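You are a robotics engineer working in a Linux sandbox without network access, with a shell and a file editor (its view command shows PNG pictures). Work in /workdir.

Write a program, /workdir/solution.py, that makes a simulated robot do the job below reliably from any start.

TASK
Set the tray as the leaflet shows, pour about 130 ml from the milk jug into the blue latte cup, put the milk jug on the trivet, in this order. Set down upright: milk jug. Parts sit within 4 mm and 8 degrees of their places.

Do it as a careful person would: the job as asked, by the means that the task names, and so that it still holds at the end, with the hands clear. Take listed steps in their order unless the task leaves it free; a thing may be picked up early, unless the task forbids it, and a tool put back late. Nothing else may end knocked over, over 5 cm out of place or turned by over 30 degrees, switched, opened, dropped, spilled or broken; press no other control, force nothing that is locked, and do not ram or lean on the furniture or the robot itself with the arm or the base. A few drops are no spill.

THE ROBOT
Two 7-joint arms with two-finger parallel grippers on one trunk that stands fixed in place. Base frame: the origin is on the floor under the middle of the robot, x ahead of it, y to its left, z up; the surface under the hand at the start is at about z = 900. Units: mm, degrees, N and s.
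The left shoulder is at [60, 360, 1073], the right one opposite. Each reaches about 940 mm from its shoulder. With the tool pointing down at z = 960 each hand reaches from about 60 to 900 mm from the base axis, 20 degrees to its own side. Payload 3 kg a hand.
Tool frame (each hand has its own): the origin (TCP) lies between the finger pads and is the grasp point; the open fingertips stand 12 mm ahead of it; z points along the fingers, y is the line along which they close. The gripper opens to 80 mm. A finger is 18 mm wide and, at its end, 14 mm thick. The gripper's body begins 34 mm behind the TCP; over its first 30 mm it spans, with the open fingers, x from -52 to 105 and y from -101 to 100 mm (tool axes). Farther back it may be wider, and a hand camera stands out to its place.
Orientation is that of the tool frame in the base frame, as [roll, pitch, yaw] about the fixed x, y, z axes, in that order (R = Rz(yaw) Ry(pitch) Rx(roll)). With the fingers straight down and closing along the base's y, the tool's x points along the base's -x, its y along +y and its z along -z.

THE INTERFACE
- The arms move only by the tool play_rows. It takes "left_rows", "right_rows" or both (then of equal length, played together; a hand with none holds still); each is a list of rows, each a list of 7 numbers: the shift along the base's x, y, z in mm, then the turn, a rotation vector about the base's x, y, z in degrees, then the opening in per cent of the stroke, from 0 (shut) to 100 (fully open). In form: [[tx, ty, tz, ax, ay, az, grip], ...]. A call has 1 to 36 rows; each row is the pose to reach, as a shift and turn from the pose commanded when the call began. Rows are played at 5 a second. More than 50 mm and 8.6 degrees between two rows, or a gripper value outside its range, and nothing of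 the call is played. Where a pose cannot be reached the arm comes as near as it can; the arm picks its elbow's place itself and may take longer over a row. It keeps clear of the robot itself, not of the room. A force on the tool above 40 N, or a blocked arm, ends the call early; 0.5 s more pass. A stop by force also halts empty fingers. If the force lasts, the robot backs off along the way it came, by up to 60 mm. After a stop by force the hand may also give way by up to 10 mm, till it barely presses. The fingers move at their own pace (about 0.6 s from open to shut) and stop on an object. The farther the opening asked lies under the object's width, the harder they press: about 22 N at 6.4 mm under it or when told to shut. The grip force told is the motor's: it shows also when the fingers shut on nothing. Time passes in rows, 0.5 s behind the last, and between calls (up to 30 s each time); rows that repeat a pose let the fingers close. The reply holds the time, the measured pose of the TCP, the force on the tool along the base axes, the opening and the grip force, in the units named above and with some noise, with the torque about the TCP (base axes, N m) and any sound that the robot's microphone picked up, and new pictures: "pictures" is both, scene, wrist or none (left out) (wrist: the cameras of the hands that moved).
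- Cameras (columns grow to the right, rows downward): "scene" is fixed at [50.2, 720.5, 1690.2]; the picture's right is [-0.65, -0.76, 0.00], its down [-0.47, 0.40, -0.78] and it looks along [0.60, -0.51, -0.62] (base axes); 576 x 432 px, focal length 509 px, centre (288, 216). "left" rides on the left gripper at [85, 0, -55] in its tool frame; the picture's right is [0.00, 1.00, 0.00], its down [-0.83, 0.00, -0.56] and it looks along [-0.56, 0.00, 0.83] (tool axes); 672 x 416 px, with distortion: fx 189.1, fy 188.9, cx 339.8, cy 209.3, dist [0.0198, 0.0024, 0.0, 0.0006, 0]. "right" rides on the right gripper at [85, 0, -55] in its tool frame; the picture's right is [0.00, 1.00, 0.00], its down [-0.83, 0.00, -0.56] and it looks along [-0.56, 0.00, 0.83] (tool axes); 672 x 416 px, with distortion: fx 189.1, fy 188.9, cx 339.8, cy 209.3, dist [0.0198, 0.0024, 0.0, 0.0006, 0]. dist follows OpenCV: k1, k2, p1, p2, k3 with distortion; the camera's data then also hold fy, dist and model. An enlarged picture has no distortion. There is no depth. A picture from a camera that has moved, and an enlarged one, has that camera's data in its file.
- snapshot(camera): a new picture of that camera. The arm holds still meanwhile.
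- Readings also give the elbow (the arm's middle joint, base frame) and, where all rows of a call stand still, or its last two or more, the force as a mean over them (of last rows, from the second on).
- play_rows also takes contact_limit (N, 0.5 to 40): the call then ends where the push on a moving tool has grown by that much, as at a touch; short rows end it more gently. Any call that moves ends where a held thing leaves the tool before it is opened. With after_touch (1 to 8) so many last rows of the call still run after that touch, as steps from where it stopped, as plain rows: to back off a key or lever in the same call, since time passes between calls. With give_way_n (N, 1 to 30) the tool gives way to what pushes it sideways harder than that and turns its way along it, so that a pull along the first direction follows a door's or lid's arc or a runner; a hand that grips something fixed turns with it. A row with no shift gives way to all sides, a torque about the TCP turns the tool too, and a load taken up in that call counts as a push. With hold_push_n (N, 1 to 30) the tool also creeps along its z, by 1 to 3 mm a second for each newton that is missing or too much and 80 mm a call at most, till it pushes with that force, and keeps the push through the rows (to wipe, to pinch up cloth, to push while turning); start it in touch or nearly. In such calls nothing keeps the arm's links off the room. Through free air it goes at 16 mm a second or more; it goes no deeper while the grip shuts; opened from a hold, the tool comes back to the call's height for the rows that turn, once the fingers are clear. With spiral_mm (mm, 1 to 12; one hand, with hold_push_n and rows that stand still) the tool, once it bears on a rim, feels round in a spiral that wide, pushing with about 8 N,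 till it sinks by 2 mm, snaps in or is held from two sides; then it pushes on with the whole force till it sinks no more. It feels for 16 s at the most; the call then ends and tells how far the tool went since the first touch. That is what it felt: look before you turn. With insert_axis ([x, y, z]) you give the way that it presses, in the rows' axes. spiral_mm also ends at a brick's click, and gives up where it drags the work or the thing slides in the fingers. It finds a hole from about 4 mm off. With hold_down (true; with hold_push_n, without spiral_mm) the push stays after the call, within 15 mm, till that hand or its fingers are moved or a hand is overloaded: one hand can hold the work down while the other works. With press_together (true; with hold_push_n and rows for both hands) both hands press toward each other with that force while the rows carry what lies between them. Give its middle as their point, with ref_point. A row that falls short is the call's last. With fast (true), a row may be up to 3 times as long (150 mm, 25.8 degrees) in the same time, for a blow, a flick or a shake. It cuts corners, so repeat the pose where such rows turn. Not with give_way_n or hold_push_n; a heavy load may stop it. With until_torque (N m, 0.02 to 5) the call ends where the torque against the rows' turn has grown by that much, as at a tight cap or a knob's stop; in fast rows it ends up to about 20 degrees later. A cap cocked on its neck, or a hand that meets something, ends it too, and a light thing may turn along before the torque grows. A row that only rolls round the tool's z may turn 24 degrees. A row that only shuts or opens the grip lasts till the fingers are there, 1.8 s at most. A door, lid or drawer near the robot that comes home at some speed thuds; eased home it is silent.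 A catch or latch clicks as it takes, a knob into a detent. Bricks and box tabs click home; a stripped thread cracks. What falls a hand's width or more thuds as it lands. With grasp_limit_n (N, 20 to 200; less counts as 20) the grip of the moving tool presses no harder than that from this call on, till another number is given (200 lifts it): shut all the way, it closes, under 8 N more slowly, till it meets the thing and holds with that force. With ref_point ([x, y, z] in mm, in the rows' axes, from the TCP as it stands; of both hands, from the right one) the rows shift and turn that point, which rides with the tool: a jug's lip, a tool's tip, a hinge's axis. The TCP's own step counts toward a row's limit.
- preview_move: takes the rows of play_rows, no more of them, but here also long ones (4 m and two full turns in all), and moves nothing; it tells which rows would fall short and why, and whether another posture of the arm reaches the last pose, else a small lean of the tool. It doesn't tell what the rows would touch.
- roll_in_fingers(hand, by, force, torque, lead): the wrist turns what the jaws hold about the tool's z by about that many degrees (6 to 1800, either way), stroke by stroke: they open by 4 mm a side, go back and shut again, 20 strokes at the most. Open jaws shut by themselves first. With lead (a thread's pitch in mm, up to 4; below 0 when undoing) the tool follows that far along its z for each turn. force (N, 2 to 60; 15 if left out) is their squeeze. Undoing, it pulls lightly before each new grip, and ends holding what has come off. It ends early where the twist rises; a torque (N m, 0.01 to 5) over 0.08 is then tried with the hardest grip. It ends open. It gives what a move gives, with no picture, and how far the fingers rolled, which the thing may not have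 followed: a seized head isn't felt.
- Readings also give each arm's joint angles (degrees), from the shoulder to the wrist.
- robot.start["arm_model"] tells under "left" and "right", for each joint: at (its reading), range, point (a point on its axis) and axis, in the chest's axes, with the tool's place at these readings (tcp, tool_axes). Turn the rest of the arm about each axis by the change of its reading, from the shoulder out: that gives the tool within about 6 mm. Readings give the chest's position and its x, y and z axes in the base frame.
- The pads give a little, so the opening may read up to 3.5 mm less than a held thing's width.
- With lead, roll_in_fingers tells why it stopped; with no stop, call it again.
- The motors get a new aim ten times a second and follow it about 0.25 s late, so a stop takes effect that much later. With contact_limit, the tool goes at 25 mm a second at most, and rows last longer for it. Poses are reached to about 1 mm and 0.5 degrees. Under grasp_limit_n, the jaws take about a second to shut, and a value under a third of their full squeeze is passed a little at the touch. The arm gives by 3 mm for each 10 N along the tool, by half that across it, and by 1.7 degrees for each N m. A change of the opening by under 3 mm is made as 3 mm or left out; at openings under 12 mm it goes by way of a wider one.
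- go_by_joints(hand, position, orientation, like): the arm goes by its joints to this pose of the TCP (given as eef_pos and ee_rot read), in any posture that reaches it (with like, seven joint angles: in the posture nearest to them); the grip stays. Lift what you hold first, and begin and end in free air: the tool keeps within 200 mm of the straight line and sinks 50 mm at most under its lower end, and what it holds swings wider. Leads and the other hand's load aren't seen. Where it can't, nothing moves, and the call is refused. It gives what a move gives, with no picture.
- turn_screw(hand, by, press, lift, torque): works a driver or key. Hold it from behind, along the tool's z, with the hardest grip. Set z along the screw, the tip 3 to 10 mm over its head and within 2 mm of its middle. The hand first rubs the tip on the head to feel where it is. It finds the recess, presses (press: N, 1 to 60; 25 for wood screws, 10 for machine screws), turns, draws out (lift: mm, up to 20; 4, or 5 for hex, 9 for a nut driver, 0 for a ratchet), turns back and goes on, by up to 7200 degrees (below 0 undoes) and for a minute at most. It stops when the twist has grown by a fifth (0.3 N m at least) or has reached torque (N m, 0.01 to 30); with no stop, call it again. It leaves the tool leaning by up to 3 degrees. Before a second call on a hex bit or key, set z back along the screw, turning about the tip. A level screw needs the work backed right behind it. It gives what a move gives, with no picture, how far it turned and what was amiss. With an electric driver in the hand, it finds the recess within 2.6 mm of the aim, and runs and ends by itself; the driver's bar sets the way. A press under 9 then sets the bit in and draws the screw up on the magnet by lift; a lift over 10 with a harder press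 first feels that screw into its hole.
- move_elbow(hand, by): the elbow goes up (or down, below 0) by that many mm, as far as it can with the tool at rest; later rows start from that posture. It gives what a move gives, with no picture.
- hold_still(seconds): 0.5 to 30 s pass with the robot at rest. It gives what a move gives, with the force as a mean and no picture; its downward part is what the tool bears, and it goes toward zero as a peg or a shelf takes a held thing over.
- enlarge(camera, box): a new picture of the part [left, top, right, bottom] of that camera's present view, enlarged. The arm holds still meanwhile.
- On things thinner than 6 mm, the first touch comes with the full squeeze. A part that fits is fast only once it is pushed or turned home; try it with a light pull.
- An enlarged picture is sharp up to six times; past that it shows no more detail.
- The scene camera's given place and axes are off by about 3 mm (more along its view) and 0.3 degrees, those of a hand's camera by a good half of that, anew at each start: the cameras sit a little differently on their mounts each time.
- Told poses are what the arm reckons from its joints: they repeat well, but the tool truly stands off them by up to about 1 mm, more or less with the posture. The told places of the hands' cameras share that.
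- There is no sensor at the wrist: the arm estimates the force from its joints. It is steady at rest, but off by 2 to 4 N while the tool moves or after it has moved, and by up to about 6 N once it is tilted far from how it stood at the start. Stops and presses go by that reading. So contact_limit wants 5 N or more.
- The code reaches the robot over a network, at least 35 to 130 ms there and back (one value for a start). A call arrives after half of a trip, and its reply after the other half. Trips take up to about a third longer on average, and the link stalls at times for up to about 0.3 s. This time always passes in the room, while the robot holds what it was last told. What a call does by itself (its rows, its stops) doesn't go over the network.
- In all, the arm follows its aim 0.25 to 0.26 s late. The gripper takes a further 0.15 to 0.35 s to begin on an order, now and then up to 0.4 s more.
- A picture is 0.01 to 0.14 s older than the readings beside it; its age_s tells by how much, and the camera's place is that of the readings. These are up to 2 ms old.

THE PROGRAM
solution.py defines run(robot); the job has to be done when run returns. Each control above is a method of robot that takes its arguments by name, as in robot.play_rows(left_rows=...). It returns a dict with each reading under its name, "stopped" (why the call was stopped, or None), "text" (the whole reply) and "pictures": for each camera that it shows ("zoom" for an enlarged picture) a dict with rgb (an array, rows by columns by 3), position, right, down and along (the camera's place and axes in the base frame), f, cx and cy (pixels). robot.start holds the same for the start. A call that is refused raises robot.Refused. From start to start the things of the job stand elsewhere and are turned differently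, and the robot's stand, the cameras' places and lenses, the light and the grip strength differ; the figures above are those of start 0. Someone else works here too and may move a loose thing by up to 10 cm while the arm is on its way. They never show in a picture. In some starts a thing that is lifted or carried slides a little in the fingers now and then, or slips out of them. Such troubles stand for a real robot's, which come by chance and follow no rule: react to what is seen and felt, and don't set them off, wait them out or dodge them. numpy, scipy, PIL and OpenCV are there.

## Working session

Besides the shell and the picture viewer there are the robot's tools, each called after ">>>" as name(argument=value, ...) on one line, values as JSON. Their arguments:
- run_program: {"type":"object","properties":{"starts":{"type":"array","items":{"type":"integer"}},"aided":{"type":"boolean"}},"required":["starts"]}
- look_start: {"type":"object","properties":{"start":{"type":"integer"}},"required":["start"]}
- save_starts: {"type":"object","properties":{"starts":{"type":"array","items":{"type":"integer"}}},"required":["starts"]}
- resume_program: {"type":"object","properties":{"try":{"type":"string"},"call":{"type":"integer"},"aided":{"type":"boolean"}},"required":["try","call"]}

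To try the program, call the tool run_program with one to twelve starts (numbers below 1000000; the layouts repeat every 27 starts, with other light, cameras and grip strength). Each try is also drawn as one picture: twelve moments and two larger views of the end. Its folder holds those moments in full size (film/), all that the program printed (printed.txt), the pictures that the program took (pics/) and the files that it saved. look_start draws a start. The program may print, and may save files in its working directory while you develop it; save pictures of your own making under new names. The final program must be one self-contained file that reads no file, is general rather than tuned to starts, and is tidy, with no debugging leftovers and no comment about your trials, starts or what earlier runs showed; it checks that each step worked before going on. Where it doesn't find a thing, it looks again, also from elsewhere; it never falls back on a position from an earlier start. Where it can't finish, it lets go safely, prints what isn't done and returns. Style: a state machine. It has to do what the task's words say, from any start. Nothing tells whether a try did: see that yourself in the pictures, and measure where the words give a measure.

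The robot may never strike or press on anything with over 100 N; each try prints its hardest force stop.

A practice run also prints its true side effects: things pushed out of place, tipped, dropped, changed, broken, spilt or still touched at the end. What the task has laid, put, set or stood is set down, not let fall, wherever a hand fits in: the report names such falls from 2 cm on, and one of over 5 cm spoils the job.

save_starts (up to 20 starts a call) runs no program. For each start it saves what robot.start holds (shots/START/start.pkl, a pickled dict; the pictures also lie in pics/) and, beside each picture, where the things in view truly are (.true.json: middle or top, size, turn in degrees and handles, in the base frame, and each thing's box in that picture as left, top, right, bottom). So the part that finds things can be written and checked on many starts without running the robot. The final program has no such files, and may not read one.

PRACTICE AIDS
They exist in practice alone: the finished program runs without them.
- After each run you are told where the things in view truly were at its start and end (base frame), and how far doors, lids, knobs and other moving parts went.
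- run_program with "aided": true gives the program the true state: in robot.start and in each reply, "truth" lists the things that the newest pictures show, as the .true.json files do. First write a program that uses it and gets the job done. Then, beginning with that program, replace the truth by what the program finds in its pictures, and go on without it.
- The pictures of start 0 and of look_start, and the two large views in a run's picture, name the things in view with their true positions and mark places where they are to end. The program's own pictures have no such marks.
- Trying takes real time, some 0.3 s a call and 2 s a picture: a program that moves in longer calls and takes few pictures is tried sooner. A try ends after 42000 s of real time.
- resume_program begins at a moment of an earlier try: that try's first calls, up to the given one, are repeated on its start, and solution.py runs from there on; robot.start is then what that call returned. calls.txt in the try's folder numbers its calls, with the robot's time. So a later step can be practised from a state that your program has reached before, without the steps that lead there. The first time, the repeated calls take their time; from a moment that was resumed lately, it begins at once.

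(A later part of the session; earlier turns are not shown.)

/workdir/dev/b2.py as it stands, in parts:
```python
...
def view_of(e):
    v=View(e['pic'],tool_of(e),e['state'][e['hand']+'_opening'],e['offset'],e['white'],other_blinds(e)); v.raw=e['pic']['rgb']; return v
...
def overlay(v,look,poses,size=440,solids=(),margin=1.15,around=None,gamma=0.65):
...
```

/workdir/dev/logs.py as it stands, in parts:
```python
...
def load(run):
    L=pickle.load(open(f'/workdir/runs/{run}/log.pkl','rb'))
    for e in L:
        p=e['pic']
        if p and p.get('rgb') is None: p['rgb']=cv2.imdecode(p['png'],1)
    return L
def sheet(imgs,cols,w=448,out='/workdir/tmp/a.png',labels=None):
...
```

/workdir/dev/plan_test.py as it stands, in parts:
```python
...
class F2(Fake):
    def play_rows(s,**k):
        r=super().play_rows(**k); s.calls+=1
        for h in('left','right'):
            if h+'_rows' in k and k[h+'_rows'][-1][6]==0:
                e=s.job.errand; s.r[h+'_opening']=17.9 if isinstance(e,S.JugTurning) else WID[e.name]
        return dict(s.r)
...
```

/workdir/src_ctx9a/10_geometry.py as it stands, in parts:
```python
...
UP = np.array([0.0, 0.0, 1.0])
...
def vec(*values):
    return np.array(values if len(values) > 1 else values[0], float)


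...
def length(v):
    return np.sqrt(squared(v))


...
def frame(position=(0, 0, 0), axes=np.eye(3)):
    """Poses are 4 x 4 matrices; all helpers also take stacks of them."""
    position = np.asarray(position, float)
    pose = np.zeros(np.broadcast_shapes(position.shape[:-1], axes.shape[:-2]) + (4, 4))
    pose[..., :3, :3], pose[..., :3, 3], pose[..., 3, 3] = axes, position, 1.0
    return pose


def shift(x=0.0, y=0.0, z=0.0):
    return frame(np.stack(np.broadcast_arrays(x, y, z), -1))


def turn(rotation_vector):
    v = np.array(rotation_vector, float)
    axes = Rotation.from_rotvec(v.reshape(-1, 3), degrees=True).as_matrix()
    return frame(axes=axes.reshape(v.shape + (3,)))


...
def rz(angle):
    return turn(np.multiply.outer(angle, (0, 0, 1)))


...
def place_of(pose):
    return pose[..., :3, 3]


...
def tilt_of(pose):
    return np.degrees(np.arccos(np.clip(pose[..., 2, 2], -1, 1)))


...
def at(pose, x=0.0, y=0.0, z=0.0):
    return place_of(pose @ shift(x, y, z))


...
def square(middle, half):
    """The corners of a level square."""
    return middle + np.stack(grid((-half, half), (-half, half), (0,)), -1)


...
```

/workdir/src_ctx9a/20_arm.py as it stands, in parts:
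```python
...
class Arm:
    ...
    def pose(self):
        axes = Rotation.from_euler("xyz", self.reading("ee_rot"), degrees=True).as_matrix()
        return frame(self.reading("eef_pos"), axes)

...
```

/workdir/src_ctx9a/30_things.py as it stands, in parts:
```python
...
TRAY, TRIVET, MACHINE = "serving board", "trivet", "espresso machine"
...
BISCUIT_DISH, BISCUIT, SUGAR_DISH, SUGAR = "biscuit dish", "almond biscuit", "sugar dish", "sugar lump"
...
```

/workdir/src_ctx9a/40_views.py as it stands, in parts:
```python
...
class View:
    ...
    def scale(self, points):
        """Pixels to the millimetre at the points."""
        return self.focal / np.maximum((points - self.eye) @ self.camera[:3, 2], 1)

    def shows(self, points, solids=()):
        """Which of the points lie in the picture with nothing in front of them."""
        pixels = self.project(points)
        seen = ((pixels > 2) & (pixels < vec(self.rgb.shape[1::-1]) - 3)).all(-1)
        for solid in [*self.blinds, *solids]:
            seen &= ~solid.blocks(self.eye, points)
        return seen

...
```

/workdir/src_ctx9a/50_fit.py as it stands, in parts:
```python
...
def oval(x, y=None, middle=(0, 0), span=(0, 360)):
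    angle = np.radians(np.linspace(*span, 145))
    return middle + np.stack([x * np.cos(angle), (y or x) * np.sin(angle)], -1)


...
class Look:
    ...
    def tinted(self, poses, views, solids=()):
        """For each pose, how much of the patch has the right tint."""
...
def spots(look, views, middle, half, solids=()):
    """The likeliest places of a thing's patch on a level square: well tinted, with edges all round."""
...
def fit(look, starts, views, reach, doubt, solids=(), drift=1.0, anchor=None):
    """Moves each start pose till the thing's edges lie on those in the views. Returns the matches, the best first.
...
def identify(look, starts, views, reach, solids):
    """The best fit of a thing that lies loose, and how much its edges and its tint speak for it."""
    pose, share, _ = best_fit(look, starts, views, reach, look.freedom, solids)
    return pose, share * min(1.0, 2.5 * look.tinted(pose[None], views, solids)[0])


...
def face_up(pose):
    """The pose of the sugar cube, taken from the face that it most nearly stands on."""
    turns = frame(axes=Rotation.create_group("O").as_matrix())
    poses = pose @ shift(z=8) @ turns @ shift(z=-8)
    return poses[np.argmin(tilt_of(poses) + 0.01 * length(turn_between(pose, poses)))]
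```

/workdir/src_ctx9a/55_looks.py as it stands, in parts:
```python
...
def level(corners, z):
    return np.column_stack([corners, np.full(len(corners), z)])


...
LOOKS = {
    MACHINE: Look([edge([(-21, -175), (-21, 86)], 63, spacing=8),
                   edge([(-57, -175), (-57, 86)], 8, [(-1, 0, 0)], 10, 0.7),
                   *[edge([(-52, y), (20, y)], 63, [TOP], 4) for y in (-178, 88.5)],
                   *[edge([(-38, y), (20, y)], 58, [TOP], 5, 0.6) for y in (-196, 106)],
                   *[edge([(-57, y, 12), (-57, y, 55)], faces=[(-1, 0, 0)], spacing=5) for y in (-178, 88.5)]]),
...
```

```bash
cd /workdir && cat dev/tr.py; python3 dev/tr.py 027_start36 109 116 biscuit; python3 dev/tr.py 027_start34 146 151 biscuit; python3 dev/gr.py green 027 026; python3 dev/gr.py lump 027 026; cat dev/x9.py dev/x9h.py
```

```text
# tr.py RUN from to [thing]
import pickle,sys,numpy as np
T=pickle.load(open(f'/workdir/runs/{sys.argv[1]}/trace.pkl','rb'))
for t in T:
    if int(sys.argv[2])<=t['n']<=int(sys.argv[3]) and t['name']!='enlarge':
        a=t['args']; h='left' if 'left_rows' in a or a.get('hand')=='left' else 'right'; s=t['state']; r=a.get(h+'_rows')
        th=[f"{k[:12]} {v}" for k,v in t['T'].items() if len(sys.argv)>4 and k.endswith(sys.argv[4])]
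        print(t['n'],'%.1f'%s['time_s'],h[0],(f"x{r[1]} g{r[0][6]*.8:.0f}" if r else t['name']),'T' if 'contact_limit' in a else '',s[h+'_eef_pos'],'F',s[h+'_contact_force'],'o',s[h+'_opening'],'gf',s[h+'_grip_force'],*(['q',np.round(s[h+'_joint angles']).astype(int)] if len(sys.argv)<5 else th),t['text'][-150:])
110 188.2 r x2 g48  [595.0, -421.9, 941.7] F [1.7, 2.8, 1.2] o 48.0 gf 0.0 almond biscu ([595.0, -421.0, 920.0], -40.0, 0) 
112 189.4 r x1 g48  [594.8, -420.9, 943.7] F [1.6, 2.2, -0.6] o 48.0 gf 0.0 almond biscu ([595.0, -421.0, 920.0], -40.0, 0) 
113 190.7 r x2 g48 T [594.6, -420.6, 928.2] F [0.8, 1.1, 1.4] o 48.0 gf 0.1 almond biscu ([595.0, -421.0, 920.0], -40.0, 0) 
114 192.6 r x5 g0  [594.7, -420.6, 928.1] F [0.8, 0.9, 2.9] o 22.0 gf 0.2 almond biscu ([7850.0, -37000.0, -59990.0], -40.0, 0) -0.0001], [-0.0001, 0.0001, 1.0]]
heard: crash
stopped in row 3 (right hand): the held thing left the tool; the commanded pose is now the measured one
115 194.1 r x3 g32  [594.7, -420.6, 928.2] F [1.2, 0.8, 0.7] o 32.0 gf 0.1 almond biscu ([7850.0, -37000.0, -59990.0], -40.0, 0) 
116 195.5 r x4 g32  [594.3, -420.7, 972.8] F [-0.8, 1.3, -0.6] o 32.0 gf 0.0 almond biscu ([7850.0, -37000.0, -59990.0], -40.0, 0) 
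146 255.6 r x1 g48  [503.9, -334.2, 941.1] F [-1.1, 1.4, 1.4] o 47.6 gf 0.0 almond biscu ([500.0, -334.0, 915.0], 14.0, 30) 
148 256.7 r x1 g48  [503.3, -333.6, 938.8] F [-0.8, -2.3, 2.7] o 47.6 gf 0.3 almond biscu ([500.0, -334.0, 915.0], 14.0, 30) 
149 257.9 r x2 g48 T [503.3, -333.3, 924.1] F [-1.0, -1.3, 3.2] o 47.6 gf 0.2 almond biscu ([500.0, -334.0, 915.0], 14.0, 30) 
150 259.9 r x5 g0  [502.9, -333.9, 924.3] F [-2.2, -2.0, -0.4] o 21.2 gf 0.0 almond biscu ([7895.0, -37000.0, -59992.0], 14.0, 30) [0.0, 1.0, 0.0], [0.0, 0.0, 1.0]]
heard: crash
stopped in row 4 (right hand): the held thing left the tool; the commanded pose is now the measured one
151 261.5 r x3 g31  [502.8, -333.9, 924.3] F [-2.3, -1.9, -0.4] o 30.9 gf 0.1 almond biscu ([7895.0, -37000.0, -59992.0], 14.0, 30) 
026_start27 88 r tilt 0 z 921.0 hand tilt 0 y-tilt -0 tip-centre(tool) [-0.6  1.1 -2.5] o 56.0 gf 30.7 dF [-0.  0.  0.] -> o 56.0 31.1
026_start28 115 r tilt 0 z 921.0 hand tilt 0 y-tilt -0 tip-centre(tool) [-0.2  0.2 -2.5] o 56.4 gf 33.9 dF [ 0. -0.  0.] -> o 56.4 34.1
026_start29 105 r tilt 0 z 921.0 hand tilt 0 y-tilt 0 tip-centre(tool) [-0.7  0.3 -2.9] o 56.4 gf 25.1 dF [-0.  0.  1.] -> o 56.4 25.2
026_start29 145 r tilt 9 z 925.0 hand tilt 0 y-tilt 0 tip-centre(tool) [-0.7 -0.3 -1.9] o 56.4 gf 25.0 dF [-0. -0. -0.] -> o 56.4 24.3
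026_start30 93 r tilt 27 z 918.0 hand tilt 11 y-tilt 11 tip-centre(tool) [ 3.4  0.5 -2.2] o 56.4 gf 35.2 dF [-0.  0.  0.] -> o 56.4 34.3
026_start31 100 r tilt 0 z 921.0 hand tilt 0 y-tilt -0 tip-centre(tool) [-0.5 -0.5 -2.6] o 56.4 gf 39.4 dF [-1. -1.  0.] -> o 56.4 39.0
026_start33 92 l tilt 0 z 921.0 hand tilt 0 y-tilt -0 tip-centre(tool) [ 0.1 -0.9 -2.5] o 55.4 gf 29.4 dF [ 1.  1. -0.] -> o 55.4 29.3
027_start29 90 r tilt 0 z 921.0 hand tilt 0 y-tilt 0 tip-centre(tool) [ 0.1  0.2 -1.8] o 55.0 gf 25.0 dF [-2.  0. -0.] -> o 55.0 24.8
027_start30 148 r tilt 27 z 918.0 hand tilt 7 y-tilt 7 tip-centre(tool) [ 3.5  0.4 -2.5] o 56.4 gf 34.9 dF [0. 0. 0.] -> o 56.4 35.2
027_start32 91 r tilt 0 z 921.0 hand tilt 12 y-tilt -0 tip-centre(tool) [ 1.9  0.9 -1.2] o 54.9 gf 36.1 dF [-0.  0.  1.] -> o 54.9 35.5
027_start33 129 l tilt 0 z 921.0 hand tilt 0 y-tilt -0 tip-centre(tool) [-0.  -0.5 -2.6] o 55.4 gf 29.1 dF [0. 0. 0.] -> o 55.4 29.3
027_start34 125 r tilt 0 z 921.0 hand tilt 0 y-tilt -0 tip-centre(tool) [-0.9 -0.3 -1.4] o 56.4 gf 37.4 dF [ 1. -0.  0.] -> o 56.4 37.2
027_start35 94 r tilt 0 z 921.0 hand tilt 0 y-tilt -0 tip-centre(tool) [ 0.7 -0.  -2.4] o 55.9 gf 25.6 dF [ 1. -0. -0.] -> o 55.9 26.3
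027_start36 90 r tilt 0 z 921.0 hand tilt 0 y-tilt 0 tip-centre(tool) [-0.3  0.2 -2.5] o 56.0 gf 41.6 dF [-0.  0. -0.] -> o 56.0 41.6
027_start37 100 r tilt 24 z 918.0 hand tilt 12 y-tilt 11 tip-centre(tool) [ 4.9  0.8 -0.8] o 55.2 gf 32.7 dF [ 0. -0. -0.] -> o 55.2 32.8
026_start27 163 r tilt 0 z 918.0 hand tilt 0 y-tilt 0 tip-centre(tool) [-0.8  0.2 -0.6] o 15.4 gf 19.3 dF [ 0. -0.  0.] -> o 15.4 19.4
026_start28 187 l tilt 0 z 918.0 hand tilt 0 y-tilt -0 tip-centre(tool) [-0.2  0.5 -1. ] o 15.4 gf 20.0 dF [-0.  0. -0.] -> o 15.4 20.3
026_start28 208 l tilt 0 z 918.0 hand tilt 0 y-tilt -0 tip-centre(tool) [ 0.8  0.7 -0.7] o 15.4 gf 20.2 dF [-1.  0. -0.] -> o 15.4 19.5
026_start29 272 r tilt 90 z 908.0 hand tilt 12 y-tilt -7 tip-centre(tool) [-250.6  300.5 -100.9] o 0.0 gf 0.1 dF [ 0.  0. -0.] -> o 19.9 0.1
026_start30 214 l tilt 0 z 918.0 hand tilt 0 y-tilt 0 tip-centre(tool) [-1.1  0.2 -0.7] o 15.2 gf 19.9 dF [ 0. -0. -0.] -> o 15.2 20.7
026_start31 174 r tilt 0 z 918.0 hand tilt 0 y-tilt -0 tip-centre(tool) [-1.1  0.6  0.2] o 15.3 gf 17.3 dF [-0. -0.  0.] -> o 15.3 17.4
027_start29 160 l tilt 90 z 908.0 hand tilt 0 y-tilt 0 tip-centre(tool) [-1.3 -0.1 -3.9] o 15.1 gf 20.1 dF [0. 0. 0.] -> o 15.1 19.4
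027_start30 231 l tilt 0 z 918.0 hand tilt 12 y-tilt -0 tip-centre(tool) [-0.3 -0.2  0.1] o 15.2 gf 20.6 dF [-0.  1. -0.] -> o 15.2 20.0
027_start32 166 l tilt 0 z 918.0 hand tilt 0 y-tilt 0 tip-centre(tool) [-0.3  1.  -0.6] o 15.3 gf 17.3 dF [-0.  0.  0.] -> o 15.3 17.7
027_start33 212 r tilt 0 z 918.0 hand tilt 0 y-tilt -0 tip-centre(tool) [-0.6  0.4 -1.2] o 15.2 gf 17.7 dF [-0. -0.  0.] -> o 15.2 18.3
027_start34 298 r tilt 0 z 918.0 hand tilt 0 y-tilt 0 tip-centre(tool) [0.  0.5 0.3] o 15.5 gf 17.1 dF [0. 0. 0.] -> o 15.5 17.6
027_start36 214 r tilt 0 z 918.0 hand tilt 1 y-tilt 0 tip-centre(tool) [-0.9  1.  -0.6] o 15.5 gf 20.5 dF [-0. -0. -0.] -> o 15.5 20.1
027_start37 188 r tilt 0 z 918.0 hand tilt 12 y-tilt -0 tip-centre(tool) [ 0.5  0.3 -2.8] o 15.3 gf 19.3 dF [-0. -1.  0.] -> o 15.3 19.3
def run(robot):
    show,go=tools(robot)
    for i in range(3): go('down',(0,0,-2),0,2)
    for i in range(3): go('wait',(0,0,0),0,2)
    go('up',(0,0,30),0,4)
    for i in range(5): go('wait',(0,0,0),0,3)
    go('up',(0,0,100),0,6)
    for i in range(2): go('wait',(0,0,0),0,10)
    robot.snapshot(camera='left'); robot.snapshot(camera='right')
import cv2
def tools(robot):
    def show(tag,r):
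        tr=r.get('truth') or []; T={t['name']:t for t in (tr['things'] if isinstance(tr,dict) else tr)}
        print(tag,round(r['time_s'],1),r['right_eef_pos'][2],'Fz',r['right_contact_force'][2],*[(n[:3],*map(int,T[n]['centre']),int(T[n]['yaw']),T[n]['tilt']) for n in('milk jug','trivet') if n in T])
    def go(tag,d,g,n=1,**k): show(tag,robot.play_rows(right_rows=[[d[0]*(i+1)/n,d[1]*(i+1)/n,d[2]*(i+1)/n,0,0,0,g] for i in range(n)],**k))
    return show,go
```

```bash
cd /workdir && cat > solution.py <<'E'
def run(robot):
    def go(o,n=3,dz=0,**k):
        r=robot.play_rows(right_rows=[[0,0,dz*(i+1)/n,0,0,0,o/0.8] for i in range(n)],**k)
        print(o,round(r['time_s'],1),'o',r['right_opening'],'gf',r['right_grip_force'],'Fz',r['right_contact_force'][2],r['stopped'] or '', 'CRASH' if 'crash' in r['text'] else '')
        return 'crash' in r['text']
    go(37,grasp_limit_n=20)
    for o in (33,32.5,32,31.5,31,30.5,30,29,27):
        if go(o) or go(o,5): return
        go(37)
    for i in range(3):
        if go(0,5): return
        go(37)
E
```

```text
(no output)
```

>>> resume_program(try="027_start36", call=113, aided=true)

```text
start 36: the program ran to its end; ended at 240 s after 29 calls; force stops 0; side effects: serving biscuit broken; picture: runs/028_start36/film.png
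truly, at the start (base frame, mm): serving board middle [539.0, 61.0, 908.0], turned -87.0 degrees; latte saucer middle [630.0, -227.0, 920.0], turned -94.0 degrees; blue latte cup middle [726.0, 134.0, 932.0], turned 110.0 degrees; biscuit dish middle [686.0, -439.0, 921.0], turned 29.0 degrees; sugar dish middle [588.0, -343.0, 919.0], turned 166.0 degrees; almond biscuit middle [595.0, -421.0, 920.0], turned -40.0 degrees; sugar lump middle [673.0, -367.0, 918.0], turned -110.0 degrees; latte spoon middle [508.0, -250.0, 923.0], turned -94.0 degrees; milk jug middle [715.0, -13.0, 955.0], turned -118.0 degrees; trivet middle [836.0, -227.0, 904.0], turned -105.0 degrees; dose dial middle [843.0, 131.0, 1176.0], turned to 60.0 degrees (shut 0.0, open 60.0); grind button middle [846.0, 174.0, 1168.0], slid to -0.0 (shut 0.0, open 2.0); power button middle [852.0, 174.0, 1192.0], slid to -0.0 (shut 0.0, open 2.0); program button middle [849.0, 86.0, 1180.0], slid to -0.0 (shut 0.0, open 2.0); one-cup button middle [849.0, 55.0, 1180.0], slid to -0.0 (shut 0.0, open 2.0); two-cup button middle [849.0, 24.0, 1180.0], slid to -0.0 (shut 0.0, open 2.0)
truly, at the end (base frame, mm): serving board middle [539.0, 61.0, 908.0], turned -87.0 degrees; latte saucer middle [536.0, 138.0, 921.0], turned -44.0 degrees; blue latte cup middle [726.0, 134.0, 932.0], turned 110.0 degrees; biscuit dish middle [575.0, 14.0, 922.0], turned 97.0 degrees; sugar dish middle [588.0, -343.0, 919.0], turned 166.0 degrees; almond biscuit middle [7850.0, -37000.0, -59990.0], turned -40.0 degrees; sugar lump middle [673.0, -367.0, 918.0], turned -110.0 degrees; latte spoon middle [508.0, -250.0, 923.0], turned -94.0 degrees; milk jug middle [715.0, -13.0, 955.0], turned -118.0 degrees; trivet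 middle [836.0, -227.0, 904.0], turned -105.0 degrees; crockery board middle [587.0, -296.0, 909.0], turned -94.0 degrees; bar cloth middle [768.0, -603.0, 901.0], its own corners [[689.0, -518.0, 901.0], [684.0, -677.0, 901.0], [843.0, -684.0, 903.0], [848.0, -525.0, 901.0]], 100% lying open; saucer middle [950.0, -570.0, 910.0], turned -90.0 degrees; small milk jug middle [983.0, -408.0, 945.0], turned -70.0 degrees
truly, parts that move: dose dial turns from 0 (shut) to 60 (open) degrees: 60 at the start, 60 to 60 on the way, 60 at the end; grind button slides from 0 (shut) to 2 (open) mm: -0 at the start, -0 to -0 on the way, -0 at the end; power button slides from 0 (shut) to 2 (open) mm: -0 at the start, -0 to -0 on the way, -0 at the end; program button slides from 0 (shut) to 2 (open) mm: -0 at the start, -0 to -0 on the way, -0 at the end; one-cup button slides from 0 (shut) to 2 (open) mm: -0 at the start, -0 to -0 on the way, -0 at the end; two-cup button slides from 0 (shut) to 2 (open) mm: -0 at the start, -0 to -0 on the way, -0 at the end; steam wand turns from 0 (shut) to 45 (open) degrees: -0 at the start, -0 to -0 on the way, -0 at the end; steam dial turns from 0 (shut) to 60 (open) degrees: 0 at the start, 0 to 0 on the way, 0 at the end
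37 192.2 o 37.0 gf 0.0 Fz 1.3  
33 193.8 o 33.0 gf 0.1 Fz 1.2  
33 195.4 o 33.0 gf 0.1 Fz 1.3  
37 196.5 o 37.0 gf 0.0 Fz 1.3  
32.5 197.9 o 32.2 gf 0.7 Fz 1.2  
32.5 199.4 o 32.2 gf 0.2 Fz 1.3  
37 200.8 o 37.2 gf 0.1 Fz 1.3  
32 206.7 o 32.2 gf 0.1 Fz 1.3  
32 208.3 o 32.2 gf 0.4 Fz 1.4  
37 209.6 o 37.2 gf 0.0 Fz 1.3  
31.5 211.0 o 33.2 gf 0.0 Fz 1.2  
31.5 212.5 o 33.2 gf 0.0 Fz 1.3  
37 213.7 o 37.2 gf 0.0 Fz 1.2  
31 215.8 o 31.5 gf 5.6 Fz 1.3  
31 217.3 o 31.5 gf 5.4 Fz 1.3  
37 218.9 o 36.5 gf 0.0 Fz 1.3  
30.5 220.2 o 31.2 gf 7.3 Fz 1.2  
30.5 221.8 o 31.2 gf 7.2 Fz 1.2  
37 223.3 o 37.2 gf 0.0 Fz 1.3  
30 224.7 o 31.0 gf 10.2 Fz 1.3  
30 226.2 o 31.0 gf 9.5 Fz 1.3  
37 227.8 o 37.0 gf 0.0 Fz 1.3  
29 230.0 o 31.0 gf 14.8 Fz 1.3  
29 231.6 o 31.0 gf 14.7 Fz 1.4  
37 232.9 o 37.0 gf 0.0 Fz 1.3  
27 234.8 o 31.0 gf 17.6 Fz 1.3  
27 236.4 o 31.0 gf 17.1 Fz 1.3  
37 237.9 o 37.0 gf 0.0 Fz 1.5  
0 240.2 o 14.0 gf 0.0 Fz 0.7 stopped in row 4 (right hand): the held thing left the tool; the commanded pose is now the measured one CRASH
```

```bash
cd /workdir && grep -n -E "lump" runs/027_start35/dev.txt | cut -c1-220 | head -70; python3 - <<'E'
import pickle
L=pickle.load(open('/workdir/runs/027_start35/log.pkl','rb'))
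for t in (L[20]['truth']['things'] if isinstance(L[20]['truth'],dict) else L[20]['truth']):
    if 'lump' in t['name']: print(t)
E
cat dev/ov.py dev/logs.py dev/b2.py dev/retrack.py
```

```text
12: 48   47.0   #41 spot lump True 0.42! 0.36! 0.34! 0.34! | 0.47! 0.35! 0.31! err [-289.7  357.2    1.6] tilt 7.6/27 yaw 31.8 cpu 13.0
71:152  238.3 approach lump right o 56.6 q [39 39 -1 75  2 67 67]
72:154  243.2   #83 track lump r True 0.38/0.10/0.54/0.20 moved 10.2 err [-290.1  348.6    1.2] tilt 18.5/27 yaw 31.2 
73:156  245.1   #84 track lump r True 0.15/-0.13/0.43/0.15 moved 5.8 err [-299.3  350.1    1. ] tilt 40.6/27 yaw 15.6 
74:156  245.1 SETBACK the sugar lump is not where it was 
75:156  245.1 recover lump right o 29.6 q [ 40  11   5 120  -2  49  46]
76:156  245.1 search lump right o 29.6 q [ 40  11   5 120  -2  49  46]
77:156  245.1 approach lump right o 29.6 q [ 40  11   5 120  -2  49  46]
78:158  248.0   #85 track lump r True 0.30/0.01/0.59/0.31 moved 19.5 err [-317.2  354.1    4.8] tilt 50.5/27 yaw 7.7 
79:158  248.0 SETBACK the sugar lump is not where it was 
80:158  248.0 recover lump right o 29.6 q [46 26  3 96 -9 82 69]
81:158  248.0 search lump right o 29.6 q [46 26  3 96 -9 82 69]
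82:158  248.0 approach lump right o 29.6 q [46 26  3 96 -9 82 69]
83:161  263.3   #86 track lump r True 0.39/0.08/0.51/0.23 moved 23.0 err [-321.6  367.5    6.6] tilt 40.3/27 yaw -43.6 
84:161  263.3 SETBACK the sugar lump is not where it was 
85:161  263.3 recover lump right o 29.6 q [  27    5   29  131  -44   45 -181]
86:161  263.3 search lump right o 29.6 q [  27    5   29  131  -44   45 -181]
87:161  263.3 approach lump left o 80.2 q [-10 -49   1 131   1  98  -9]
88:166  278.4   #87 track lump l True 0.48/0.20/0.61/0.33 moved 15.7 err [-329.   365.2   20.6] tilt 34.7/27 yaw 41.3 
89:166  278.4 SETBACK the sugar lump is not where it was 
90:166  278.4 recover lump left o 29.6 q [-14 -12  52 130  -1  73  48]
91:166  278.4 search lump left o 29.6 q [-14 -12  52 130  -1  73  48]
92:166  278.4 approach lump left o 29.6 q [-14 -12  52 130  -1  73  48]
93:168  280.1   #88 track lump l True 0.56/0.28/0.62/0.34 moved 11.9 err [-335.2  373.4   27.8] tilt 33.6/27 yaw 38.6 
94:170  285.6   #89 track lump l True 0.45/0.17/0.59/0.31 moved 17.2 err [-327.5  368.9   11.9] tilt 39.9/27 yaw -44.0 
95:172  287.2   #90 track lump l True 0.44/0.16/0.61/0.33 moved 8.8 err [-323.5  369.5    2.8] tilt 53.8/27 yaw -30.3 
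96:172  287.2 SETBACK the sugar lump is not where it was 
97:172  287.2 recover lump left o 29.6 q [ -6   8  62 135 -53  65   7]
98:173  289.1 search lump left o 29.6 q [ -5   2  64 133 -45  67   3]
99:175  294.0 SETBACK there is no way to take the sugar lump 
100:175  294.0 recover lump
101:175  294.0 search lump
102:183  298.4   #96 spot lump True 0.42! 0.34! 0.32! 0.30! | 0.57! 0.35! err [-338.7  498.4    3.1] tilt 32.7/27 yaw 31.3 cpu 7.0
103:183  298.4 approach lump right o 29.6 q [ -4 -34  28 117  15  94  21]
104:188  316.8   #97 track lump r False 0.18/-0.10/0.38/0.10 moved 0.0 err [-338.7  498.4    3.1] tilt 32.7/27 yaw 31.3 
105:188  316.8 SETBACK the sugar lump is not where it was 
106:188  316.8 recover lump right o 29.6 q [  28    8   32  116  -21   56 -142]
107:188  316.8 search lump right o 29.6 q [  28    8   32  116  -21   56 -142]
108:198  323.4   #105 spot lump False 0.36! 0.36! 0.35! 0.34! | 0.47! 0.48! 0.48!  cpu 7.2
109:214  336.4   #119 spot lump False 0.39! 0.36! 0.35! 0.34! | 0.49! 0.27! 0.30!  cpu 12.6
110:230  354.8   #133 spot lump False 0.32! 0.32! 0.31! 0.31! | 0.44! 0.39! 0.40!  cpu 14.4
111:254  376.6   #155 spot lump False 0.34! 0.34! 0.33! 0.29! | 0.54! 0.47! 0.47!  cpu 14.5
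112:290  397.7   #189 spot lump False 0.40! 0.30! 0.29! 0.29! | 0.40!  cpu 26.7
113:338  434.9   #235 spot lump False 0.42! 0.41! 0.38! 0.35! | 0.51! 0.26! 0.57!  cpu 44.2
114:338  434.9 SETBACK can't find the sugar lump 
115:338  434.9 recover lump right o 29.6 q [ -4 -38  13 139  36  63  -5]
116:338  434.9 search lump right o 29.6 q [ -4 -38  13 139  36  63  -5]
{'name': 'sugar lump', 'centre': [752.0, -312.0, 912.0], 'size': [16.0, 16.0, 16.0], 'yaw': -31.0, 'tilt': 27, 'foot_top_z': [900.0, 925.0]}
# ov.py RUN thing idx... : truth (red) and later belief (green) on the pictures
from b2 import *
L=load(sys.argv[1]); n=NAME[sys.argv[2]]; ims=[]; lab=[]
for i in map(int,sys.argv[3:]):
    e=L[i]; T={}
    for f in L[:i+1]: T.update(things(f))
    j=i+1
    while j<len(L)-1 and L[j]['call']==L[j-1]['call']+1 and L[j]['hand']!=e['hand'] and L[j]['tag']==e['tag']: j+=1
    B=L[min(j,len(L)-1)]['beliefs'].get(n)
    ims.append(overlay(view_of(e),LOOKS[n],[true_pose(T[n])]+([B] if B is not None else []),solids=blinds_of(e,n))); lab.append(f"{i} {e['hand']} {e['tag']}")
sheet(ims,min(len(ims),4),w=440,labels=lab)
import pickle,cv2,numpy as np,sys
def load(run):
    L=pickle.load(open(f'/workdir/runs/{run}/log.pkl','rb'))
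    for e in L:
        p=e['pic']
        if p and p.get('rgb') is None: p['rgb']=cv2.imdecode(p['png'],1)
    return L
def sheet(imgs,cols,w=448,out='/workdir/tmp/a.png',labels=None):
    ims=[]
    for i,im in enumerate(imgs):
        im=np.clip(im,0,255).astype(np.uint8)
        if im.ndim==2: im=np.dstack([im]*3)
        im=cv2.resize(im,(w,round(w*imgs[0].shape[0]/imgs[0].shape[1])),interpolation=cv2.INTER_AREA if im.shape[1]>w else cv2.INTER_LINEAR).copy()
        if labels: cv2.putText(im,str(labels[i]),(3,13),0,0.45,(255,255,0),1)
        ims.append(im)
    while len(ims)%cols: ims.append(0*ims[0])
    cv2.imwrite(out,np.vstack([np.hstack(ims[i:i+cols]) for i in range(0,len(ims),cols)])[...,::-1])
if __name__=='__main__':
    L=load(sys.argv[1]); idx=[int(a) for a in sys.argv[3:]]
    if not idx: print([(i,e['hand'][0],e['tag']) for i,e in enumerate(L)])
    else: sheet([L[i]['pic']['rgb'] for i in idx],int(sys.argv[2]),w=min(672,1800//int(sys.argv[2])),labels=[f"{i} {L[i]['hand']} {L[i]['tag']}" for i in idx])
# offline access to src/*.py and the y0 logs
import glob,sys,pickle,json,os
sys.path.insert(0,'/workdir/dev')
for f in sorted(glob.glob('/workdir/src/*.py')): exec(compile(open(f).read(),f,'exec'))
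from logs import load,sheet
np.set_printoptions(precision=2,suppress=True,linewidth=200)
SIZE_Z={TRAY:16,TRIVET:8,SAUCER:21,BISCUIT_DISH:22,SUGAR_DISH:19,BISCUIT:19,SUGAR:16,SPOON:8,CUP:65,JUG:110}
OFFX={CUP:17.5,JUG:11.3}
NAME={'tray':TRAY,'trivet':TRIVET,'saucer':SAUCER,'green':BISCUIT_DISH,'blue':SUGAR_DISH,'biscuit':BISCUIT,'lump':SUGAR,'spoon':SPOON,'cup':CUP,'jug':JUG}
def things(e):
    tr=e.get('truth') or []
    return {t['name']:t for t in (tr['things'] if isinstance(tr,dict) else tr)}
def true_pose(t): return frame(t['centre'])@rz(t['yaw'])@shift(-OFFX.get(t['name'],0),0,-SIZE_Z[t['name']]/2)
def tool_of(e):
    s,h=e['state'],e['hand']
    return frame(s[h+'_eef_pos'],Rotation.from_euler('xyz',s[h+'_ee_rot'],degrees=True).as_matrix())
import types
_START=pickle.load(open('/workdir/shots/0/start.pkl','rb'))
def other_blinds(e):
    link=types.SimpleNamespace(readings={**_START,**e['state']})
    return Arm(link,'left' if e['hand']=='right' else 'right').blinds()
def view_of(e):
    v=View(e['pic'],tool_of(e),e['state'][e['hand']+'_opening'],e['offset'],e['white'],other_blinds(e)); v.raw=e['pic']['rgb']; return v
def blinds_of(e,name):
    return [s.placed(P) for n,P in e['beliefs'].items() if n not in(name,PLACES.get(name,(None,))[0]) for s in SHAPES[n]]
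def overlay(v,look,poses,size=440,solids=(),margin=1.15,around=None,gamma=0.65):
    poses=np.reshape(poses,(-1,4,4))
    u=v.project(look.seen_from(poses[:1],v.eye)[0][0] if around is None else around); lo,hi=u.min(0),u.max(0); c=(lo+hi)/2; k=size/max((hi-lo).max()*margin,20)
    M=np.array([[k,0,size/2-k*c[0]],[0,k,size/2-k*c[1]]]); im=cv2.warpAffine((255*(v.raw/255)**gamma).astype(np.uint8),M,(size,size),flags=cv2.INTER_CUBIC)
    for P,col in zip(poses,((255,0,0),(0,255,0),(255,255,0))):
        p,a,w=look.seen_from(P[None],v.eye); ok=(w[0]>0.05)&v.shows(p[0],solids); u=v.project(p[0])
        for q in u[ok]: cv2.circle(im,tuple(((M[:,:2]@q+M[:,2])*16).astype(int)),20,col,-1,cv2.LINE_AA,4)
    return im
# retrack.py RUN thing [true|belief|off]: replays track() on the logged close-ups
from b2 import *
import types
def groups(L,short):
    G=[]
    for i,e in enumerate(L):
        if e['tag']=='track '+short or (short=='cup' and e['tag']=='pour'):
            if G and G[-1][-1]==i-1 and L[i-1]['call']==e['call']-1 and L[i-1]['hand']!=e['hand'] and len(G[-1])<2: G[-1].append(i)
            else: G.append([i])
    return G
def retrack(L,g,n,belief):
    e=L[g[0]]; room=Room([types.SimpleNamespace(held=h,pose=np.eye(4),in_hand=e['beliefs'].get(h)) for h in e['held']]); room.poses=dict(e['beliefs']); room.poses[n]=belief
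    if room.holder(n): room.holder(n).in_hand=belief
    global best_fit
    S=[]; bf=best_fit
    def best_fit(*a,**k): r=bf(*a,**k); S.append('%.2f %.2f'%r[1:]); return r
    try: r=Scout(room).track(n,None,[view_of(L[i]) for i in g])
    finally: best_fit=bf
    return r,room.pose(n),S
def truth_at(L,i):
    T={}
    for f in L[:i+1]: T.update(things(f))
    return T
def err(n,P,t): return f"err {at(P,OFFX.get(n,0),0,SIZE_Z[n]/2)-vec(t['centre'])} tilt {tilt_of(P):.1f}/{t['tilt']:.0f} yaw {wrapped(yaw_of(P)-t['yaw'],90 if n==SUGAR else 360):.1f}"
if __name__=='__main__':
    L=load(sys.argv[1]); n=NAME[sys.argv[2]]; mode=sys.argv[3]; np.set_printoptions(precision=1)
    for g in groups(L,sys.argv[2])[:int(sys.argv[4]) if len(sys.argv)>4 else 99]:
        t=truth_at(L,g[-1])[n]; B=L[g[0]]['beliefs'][n]
        if mode=='yaw': B=B@rz(t['yaw']-yaw_of(B))
        r,P,S=retrack(L,g,n,B); print(g,''.join(L[i]['hand'][0] for i in g),r,S,err(n,P,t))
```

```bash
cd /workdir && python3 - <<'E'
import sys; sys.path.insert(0,'dev')
from b2 import *
L=load('027_start35'); ims=[];lab=[]
c=vec(752,-312,912)
for i,e in enumerate(L):
    v=view_of(e)
    if v.shows(c[None])[0] and v.scale(c)>0.9 and len(ims)<12:
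        ims.append(overlay(v,LOOKS[SUGAR],np.zeros((0,4,4)),size=300,around=square(c,35))); lab.append(f"{i} {e['hand'][0]} {v.scale(c):.1f}")
sheet(ims,4,w=300,labels=lab)
E
```

```text
(no output)
```

View /workdir/tmp/a.png

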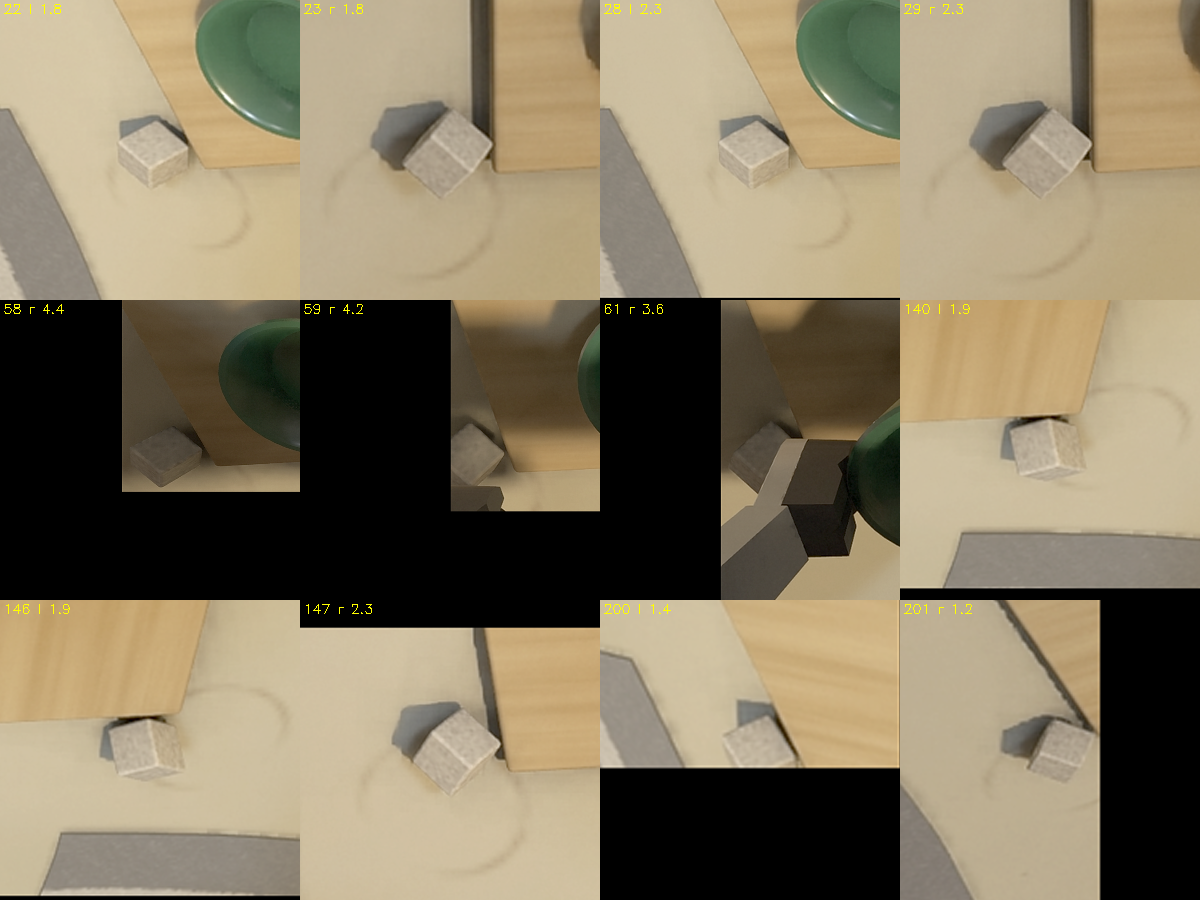

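```bash
cd /workdir && export OMP_NUM_THREADS=1 OPENBLAS_NUM_THREADS=1; cat dev/tiles.py; sed -n 1,14p runs/027_start35/dev.txt | cut -c1-200; cat > tmp/l1.py <<'E'
import sys; sys.path.insert(0,'/workdir/dev')
from b2 import *
L=load('027_start35')
print([(i,e['hand'][0],e['tag']) for i,e in enumerate(L[:45])])
idx=[i for i in range(12,34) if L[i]['tag']=='tile' or L[i]['tag'].startswith('track tray')]
E
python3 tmp/l1.py
```

```text
# tiles.py : survey tiles of the board region from the y0 logs -> tmp/tiles.pkl
from b2 import *
from retrack import truth_at
out=[]
for r in sorted(os.listdir('/workdir/runs')):
    if r<'015' or not os.path.exists(f'/workdir/runs/{r}/log.pkl'): continue
    try: L=pickle.load(open(f'/workdir/runs/{r}/log.pkl','rb'))
    except Exception: continue
    i=next((i for i,e in enumerate(L) if e.get('tag')=='spot saucer'),None)
    if i is None: continue
    j=i-1
    while L[j-1]['call']==L[j]['call']-1 and L[j-1]['state']['left_eef_pos']==L[j]['state']['left_eef_pos'] or (L[j-1]['call']==L[j]['call']-1 and i-j<8): j-=1
    out.append(dict(run=r,tiles=L[max(j,i-8):i],truth=truth_at(L,i+30 if len(L)>i+30 else len(L)-1) if 0 else truth_at(L,i+14),beliefs=L[i]['beliefs']))
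pickle.dump(out,open('/workdir/tmp/tiles.pkl','wb')); print([(o['run'],len(o['tiles'])) for o in out])
  0    0.0 survey survey
 10    4.1   #7 spot tray True 0.70* 0.26! 0.26! 0.26! | 0.75* err [-0.6  0.7 -0.8] tilt 0.1/0 yaw 0.1 cpu 13.3
 16   24.2   #11 spot cup True 0.69* 0.28! 0.09! | 0.70* err [0.1 0.7 0.8] tilt 0.1/0 yaw 0.1 cpu 2.7
 18   24.2   #13 spot jug True 0.59* 0.35! 0.33! 0.28! | 0.51* err [ 0.2 -0.4  1.1] tilt 0.3/0 yaw -0.4 cpu 7.6
 20   24.2   machine True [903.5 326.8 899. ] [902.0, 324.0, 1192.0]
 22   24.2   #17 track tray lr True 0.74/0.46/0.74/0.46 moved 1.3 err [ 0.2 -0.2 -0.3] tilt 0.2/0 yaw 0.2 
 34   47.0   #27 spot saucer True 0.79* 0.16! 0.15! 0.15! | 0.76* err [-1.4  0.2 -0.1] tilt 0.1/0 cpu 5.3
 36   47.0   #29 spot green True 0.60* 0.08! 0.04! | 0.61* err [-0.6 -0.  -0.1] tilt 0.6/0 cpu 2.4
 38   47.0   #31 spot blue True 0.68* 0.32! 0.19! 0.10! | 0.77* err [-0.9  0.1  1.1] tilt 0.7/0 cpu 4.0
 40   47.0   #33 spot spoon True 0.74* 0.38! 0.38! 0.32! | 0.71* err [-0.3 -1.3 -0.1] tilt 0.4/0 yaw 0.0 cpu 10.2
 42   47.0   #35 spot biscuit True 0.87* 0.47! 0.44! 0.37! | 0.85* err [-0.6 -0.4  0.9] tilt 1.0/0 cpu 3.1
 48   47.0   #41 spot lump True 0.42! 0.36! 0.34! 0.34! | 0.47! 0.35! 0.31! err [-289.7  357.2    1.6] tilt 7.6/27 yaw 31.8 cpu 13.0
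 54   90.1   #45 spot trivet True 0.69* | 0.66* err [-1.3 -0.1 -0.8] tilt 0.3/0 cpu 1.1
 54   90.1 approach saucer right o 80.2 q [ 8 16  3 70 -1 95 11]
[(0, 'l', 'survey'), (1, 'l', 'survey'), (2, 'r', 'survey'), (3, 'r', 'survey'), (4, 'l', 'survey'), (5, 'r', 'survey'), (6, 'l', 'spot tray'), (7, 'r', 'spot tray'), (8, 'l', 'tile'), (9, 'r', 'tile'), (10, 'l', 'spot cup'), (11, 'r', 'spot cup'), (12, 'l', 'spot jug'), (13, 'r', 'spot jug'), (14, 'l', 'tile'), (15, 'r', 'tile'), (16, 'l', 'track tray'), (17, 'r', 'track tray'), (18, 'l', 'track tray'), (19, 'r', 'track tray'), (20, 'l', 'track tray'), (21, 'r', 'track tray'), (22, 'l', 'track tray'), (23, 'r', 'track tray'), (24, 'l', 'track tray'), (25, 'r', 'track tray'), (26, 'l', 'spot saucer'), (27, 'r', 'spot saucer'), (28, 'l', 'spot green'), (29, 'r', 'spot green'), (30, 'l', 'spot blue'), (31, 'r', 'spot blue'), (32, 'l', 'spot spoon'), (33, 'r', 'spot spoon'), (34, 'l', 'spot biscuit'), (35, 'r', 'spot biscuit'), (36, 'l', 'spot lump'), (37, 'r', 'spot lump'), (38, 'l', 'spot lump'), (39, 'r', 'spot lump'), (40, 'l', 'spot lump'), (41, 'r', 'spot lump'), (42, 'l', 'tile'), (43, 'r', 'tile'), (44, 'l', 'spot trivet')]
```

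```bash
cd /workdir && export OMP_NUM_THREADS=1 OPENBLAS_NUM_THREADS=1; (cd dev && python3 tiles.py); ls -t tmp/*.py | head; cat > tmp/l1.py <<'E'
import sys; sys.path.insert(0,'/workdir/dev')
from b2 import *
L=load('027_start35')
V=[view_of(L[i]) for i in range(18,26)]
look=LOOKS[SUGAR]; mid=place_of(L[26]['beliefs'][TRAY])+(30,-370,9); c=vec(752,-312,912)
print(mid)
S=spots(look,V,mid+look.patch*UP,230); print(np.round(S-c))
for s in S:
    if length(s-c)<25:
        showing=[v for v in V if v.shows(s)]
        leans = np.concatenate([[(0, 0, 0)], level(oval(look.lean)[:-1:24], 0)])
        turns = (turn(leans)[:, None] @ rz(vec(look.spins))).reshape(-1, 4, 4)
        starts = frame(s) @ turns @ frame(-look.patch)
        F=fit(look, starts, showing, look.radius / 3, look.freedom)
        for f in F[:8]: print(at(f.pose,0,0,8)-c,tilt_of(face_up(f.pose)).round(),f.share.round(2),f.evidence.round(2),look.tinted(f.pose[None],showing))
        p,m=identify(look,F[0].pose@rz(vec(look.spins)),showing,2,()); print(at(p,0,0,8)-c,m)
        # exhaustive
        R=Rotation.random(300,random_state=0).as_matrix(); starts=frame(c,R)@shift(z=-8)
        F=fit(look,face_up_all if 0 else np.array([face_up(s) for s in starts]),showing,2,look.freedom)
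        for f in F[:4]: print('ex',at(f.pose,0,0,8)-c,tilt_of(face_up(f.pose)).round(),f.share.round(2),f.evidence.round(2),look.tinted(f.pose[None],showing))
        sheet([overlay(v,look,[F[0].pose,p]) for v in showing],len(showing),w=440)
E
python3 tmp/l1.py
```

```text
[('015_start0', 8), ('016_start0', 8), ('017_start0', 8), ('017_start18', 8), ('017_start5', 8), ('018_start13', 8), ('018_start18', 8), ('018_start3', 8), ('018_start5', 8), ('025_start20', 8), ('025_start22', 8), ('025_start3', 8), ('026_start27', 8), ('026_start28', 8), ('026_start29', 8), ('026_start30', 8), ('026_start31', 8), ('026_start33', 8), ('027_start29', 8), ('027_start30', 8), ('027_start32', 8), ('027_start33', 8), ('027_start34', 8), ('027_start35', 8), ('027_start36', 8), ('027_start37', 8)]
tmp/l1.py
tmp/h1.py
tmp/j1.py
tmp/l3.py
tmp/l2.py
tmp/e4.py
tmp/e3.py
tmp/h5.py
tmp/e2.py
tmp/e1.py
[ 635.17 -160.25  908.66]
[[-209.  236.    9.]
 [ -11.    6.    9.]
 [-199.  146.    9.]
 [  91.  188.    9.]
 [ 107.  190.    9.]
 [-209.  198.    9.]
 [ -71.   60.    9.]
 [ -19.  366.    9.]
 [  31.  382.    9.]
 [  37.  374.    9.]
 [  -1.  188.    9.]
 [ -13.  -12.    9.]
 [  97.  208.    9.]
 [ -17.  -74.    9.]
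 [-111.  224.    9.]
 [-315.   36.    9.]
 [-321.  382.    9.]
 [  -9.  382.    9.]
 [-285.  358.    9.]
 [-285.  382.    9.]
 [-117.  124.    9.]
 [  59.  278.    9.]]
[-13.05   7.94   6.48] 40.0 0.4 0.12 [0.94]
[-9.49  5.43  5.31] 24.0 0.37 0.09 [0.94]
[-9.    5.23  5.22] 22.0 0.36 0.08 [0.94]
[-10.28   5.81   1.59] 6.0 0.35 0.07 [0.92]
[-7.4   2.93  1.13] 31.0 0.35 0.07 [0.94]
[-6.66  3.19  1.61] 41.0 0.35 0.07 [0.97]
[-7.93  3.42  1.86] 33.0 0.34 0.06 [0.95]
[-11.8    7.98   4.66] 32.0 0.32 0.04 [0.92]
[-12.99   8.01   6.57] 0.4078709404620382
ex [-0.3   0.28  0.66] 28.0 0.69 0.41 [1.]
ex [-0.29  0.33  0.73] 28.0 0.69 0.41 [1.]
ex [-0.25  0.29  0.8 ] 29.0 0.69 0.41 [1.]
ex [-0.3   0.32  0.75] 29.0 0.69 0.41 [1.]
[ -9.74 -10.23   3.64] 26.0 0.26 -0.02 [0.94]
[-10.45 -10.48   2.99] 22.0 0.26 -0.02 [0.94]
[-10.05 -16.07   1.45] 22.0 0.24 -0.04 [0.96]
[-7.75 -9.66  2.15] 29.0 0.23 -0.05 [0.94]
[-17.36 -13.54   7.  ] 44.0 0.22 -0.06 [0.97]
[ -9.62 -11.11   1.09] 21.0 0.22 -0.06 [0.93]
[-16.87 -13.82   6.02] 44.0 0.21 -0.07 [0.98]
[-11.48 -11.49   5.58] 27.0 0.21 -0.07 [0.93]
[-9.06 -9.71  4.36] 0.32309455797829806
ex [-0.3   0.28  0.66] 28.0 0.69 0.41 [1.]
ex [-0.29  0.33  0.73] 28.0 0.69 0.41 [1.]
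ex [-0.25  0.29  0.8 ] 29.0 0.69 0.41 [1.]
ex [-0.3   0.32  0.75] 29.0 0.69 0.41 [1.]
```

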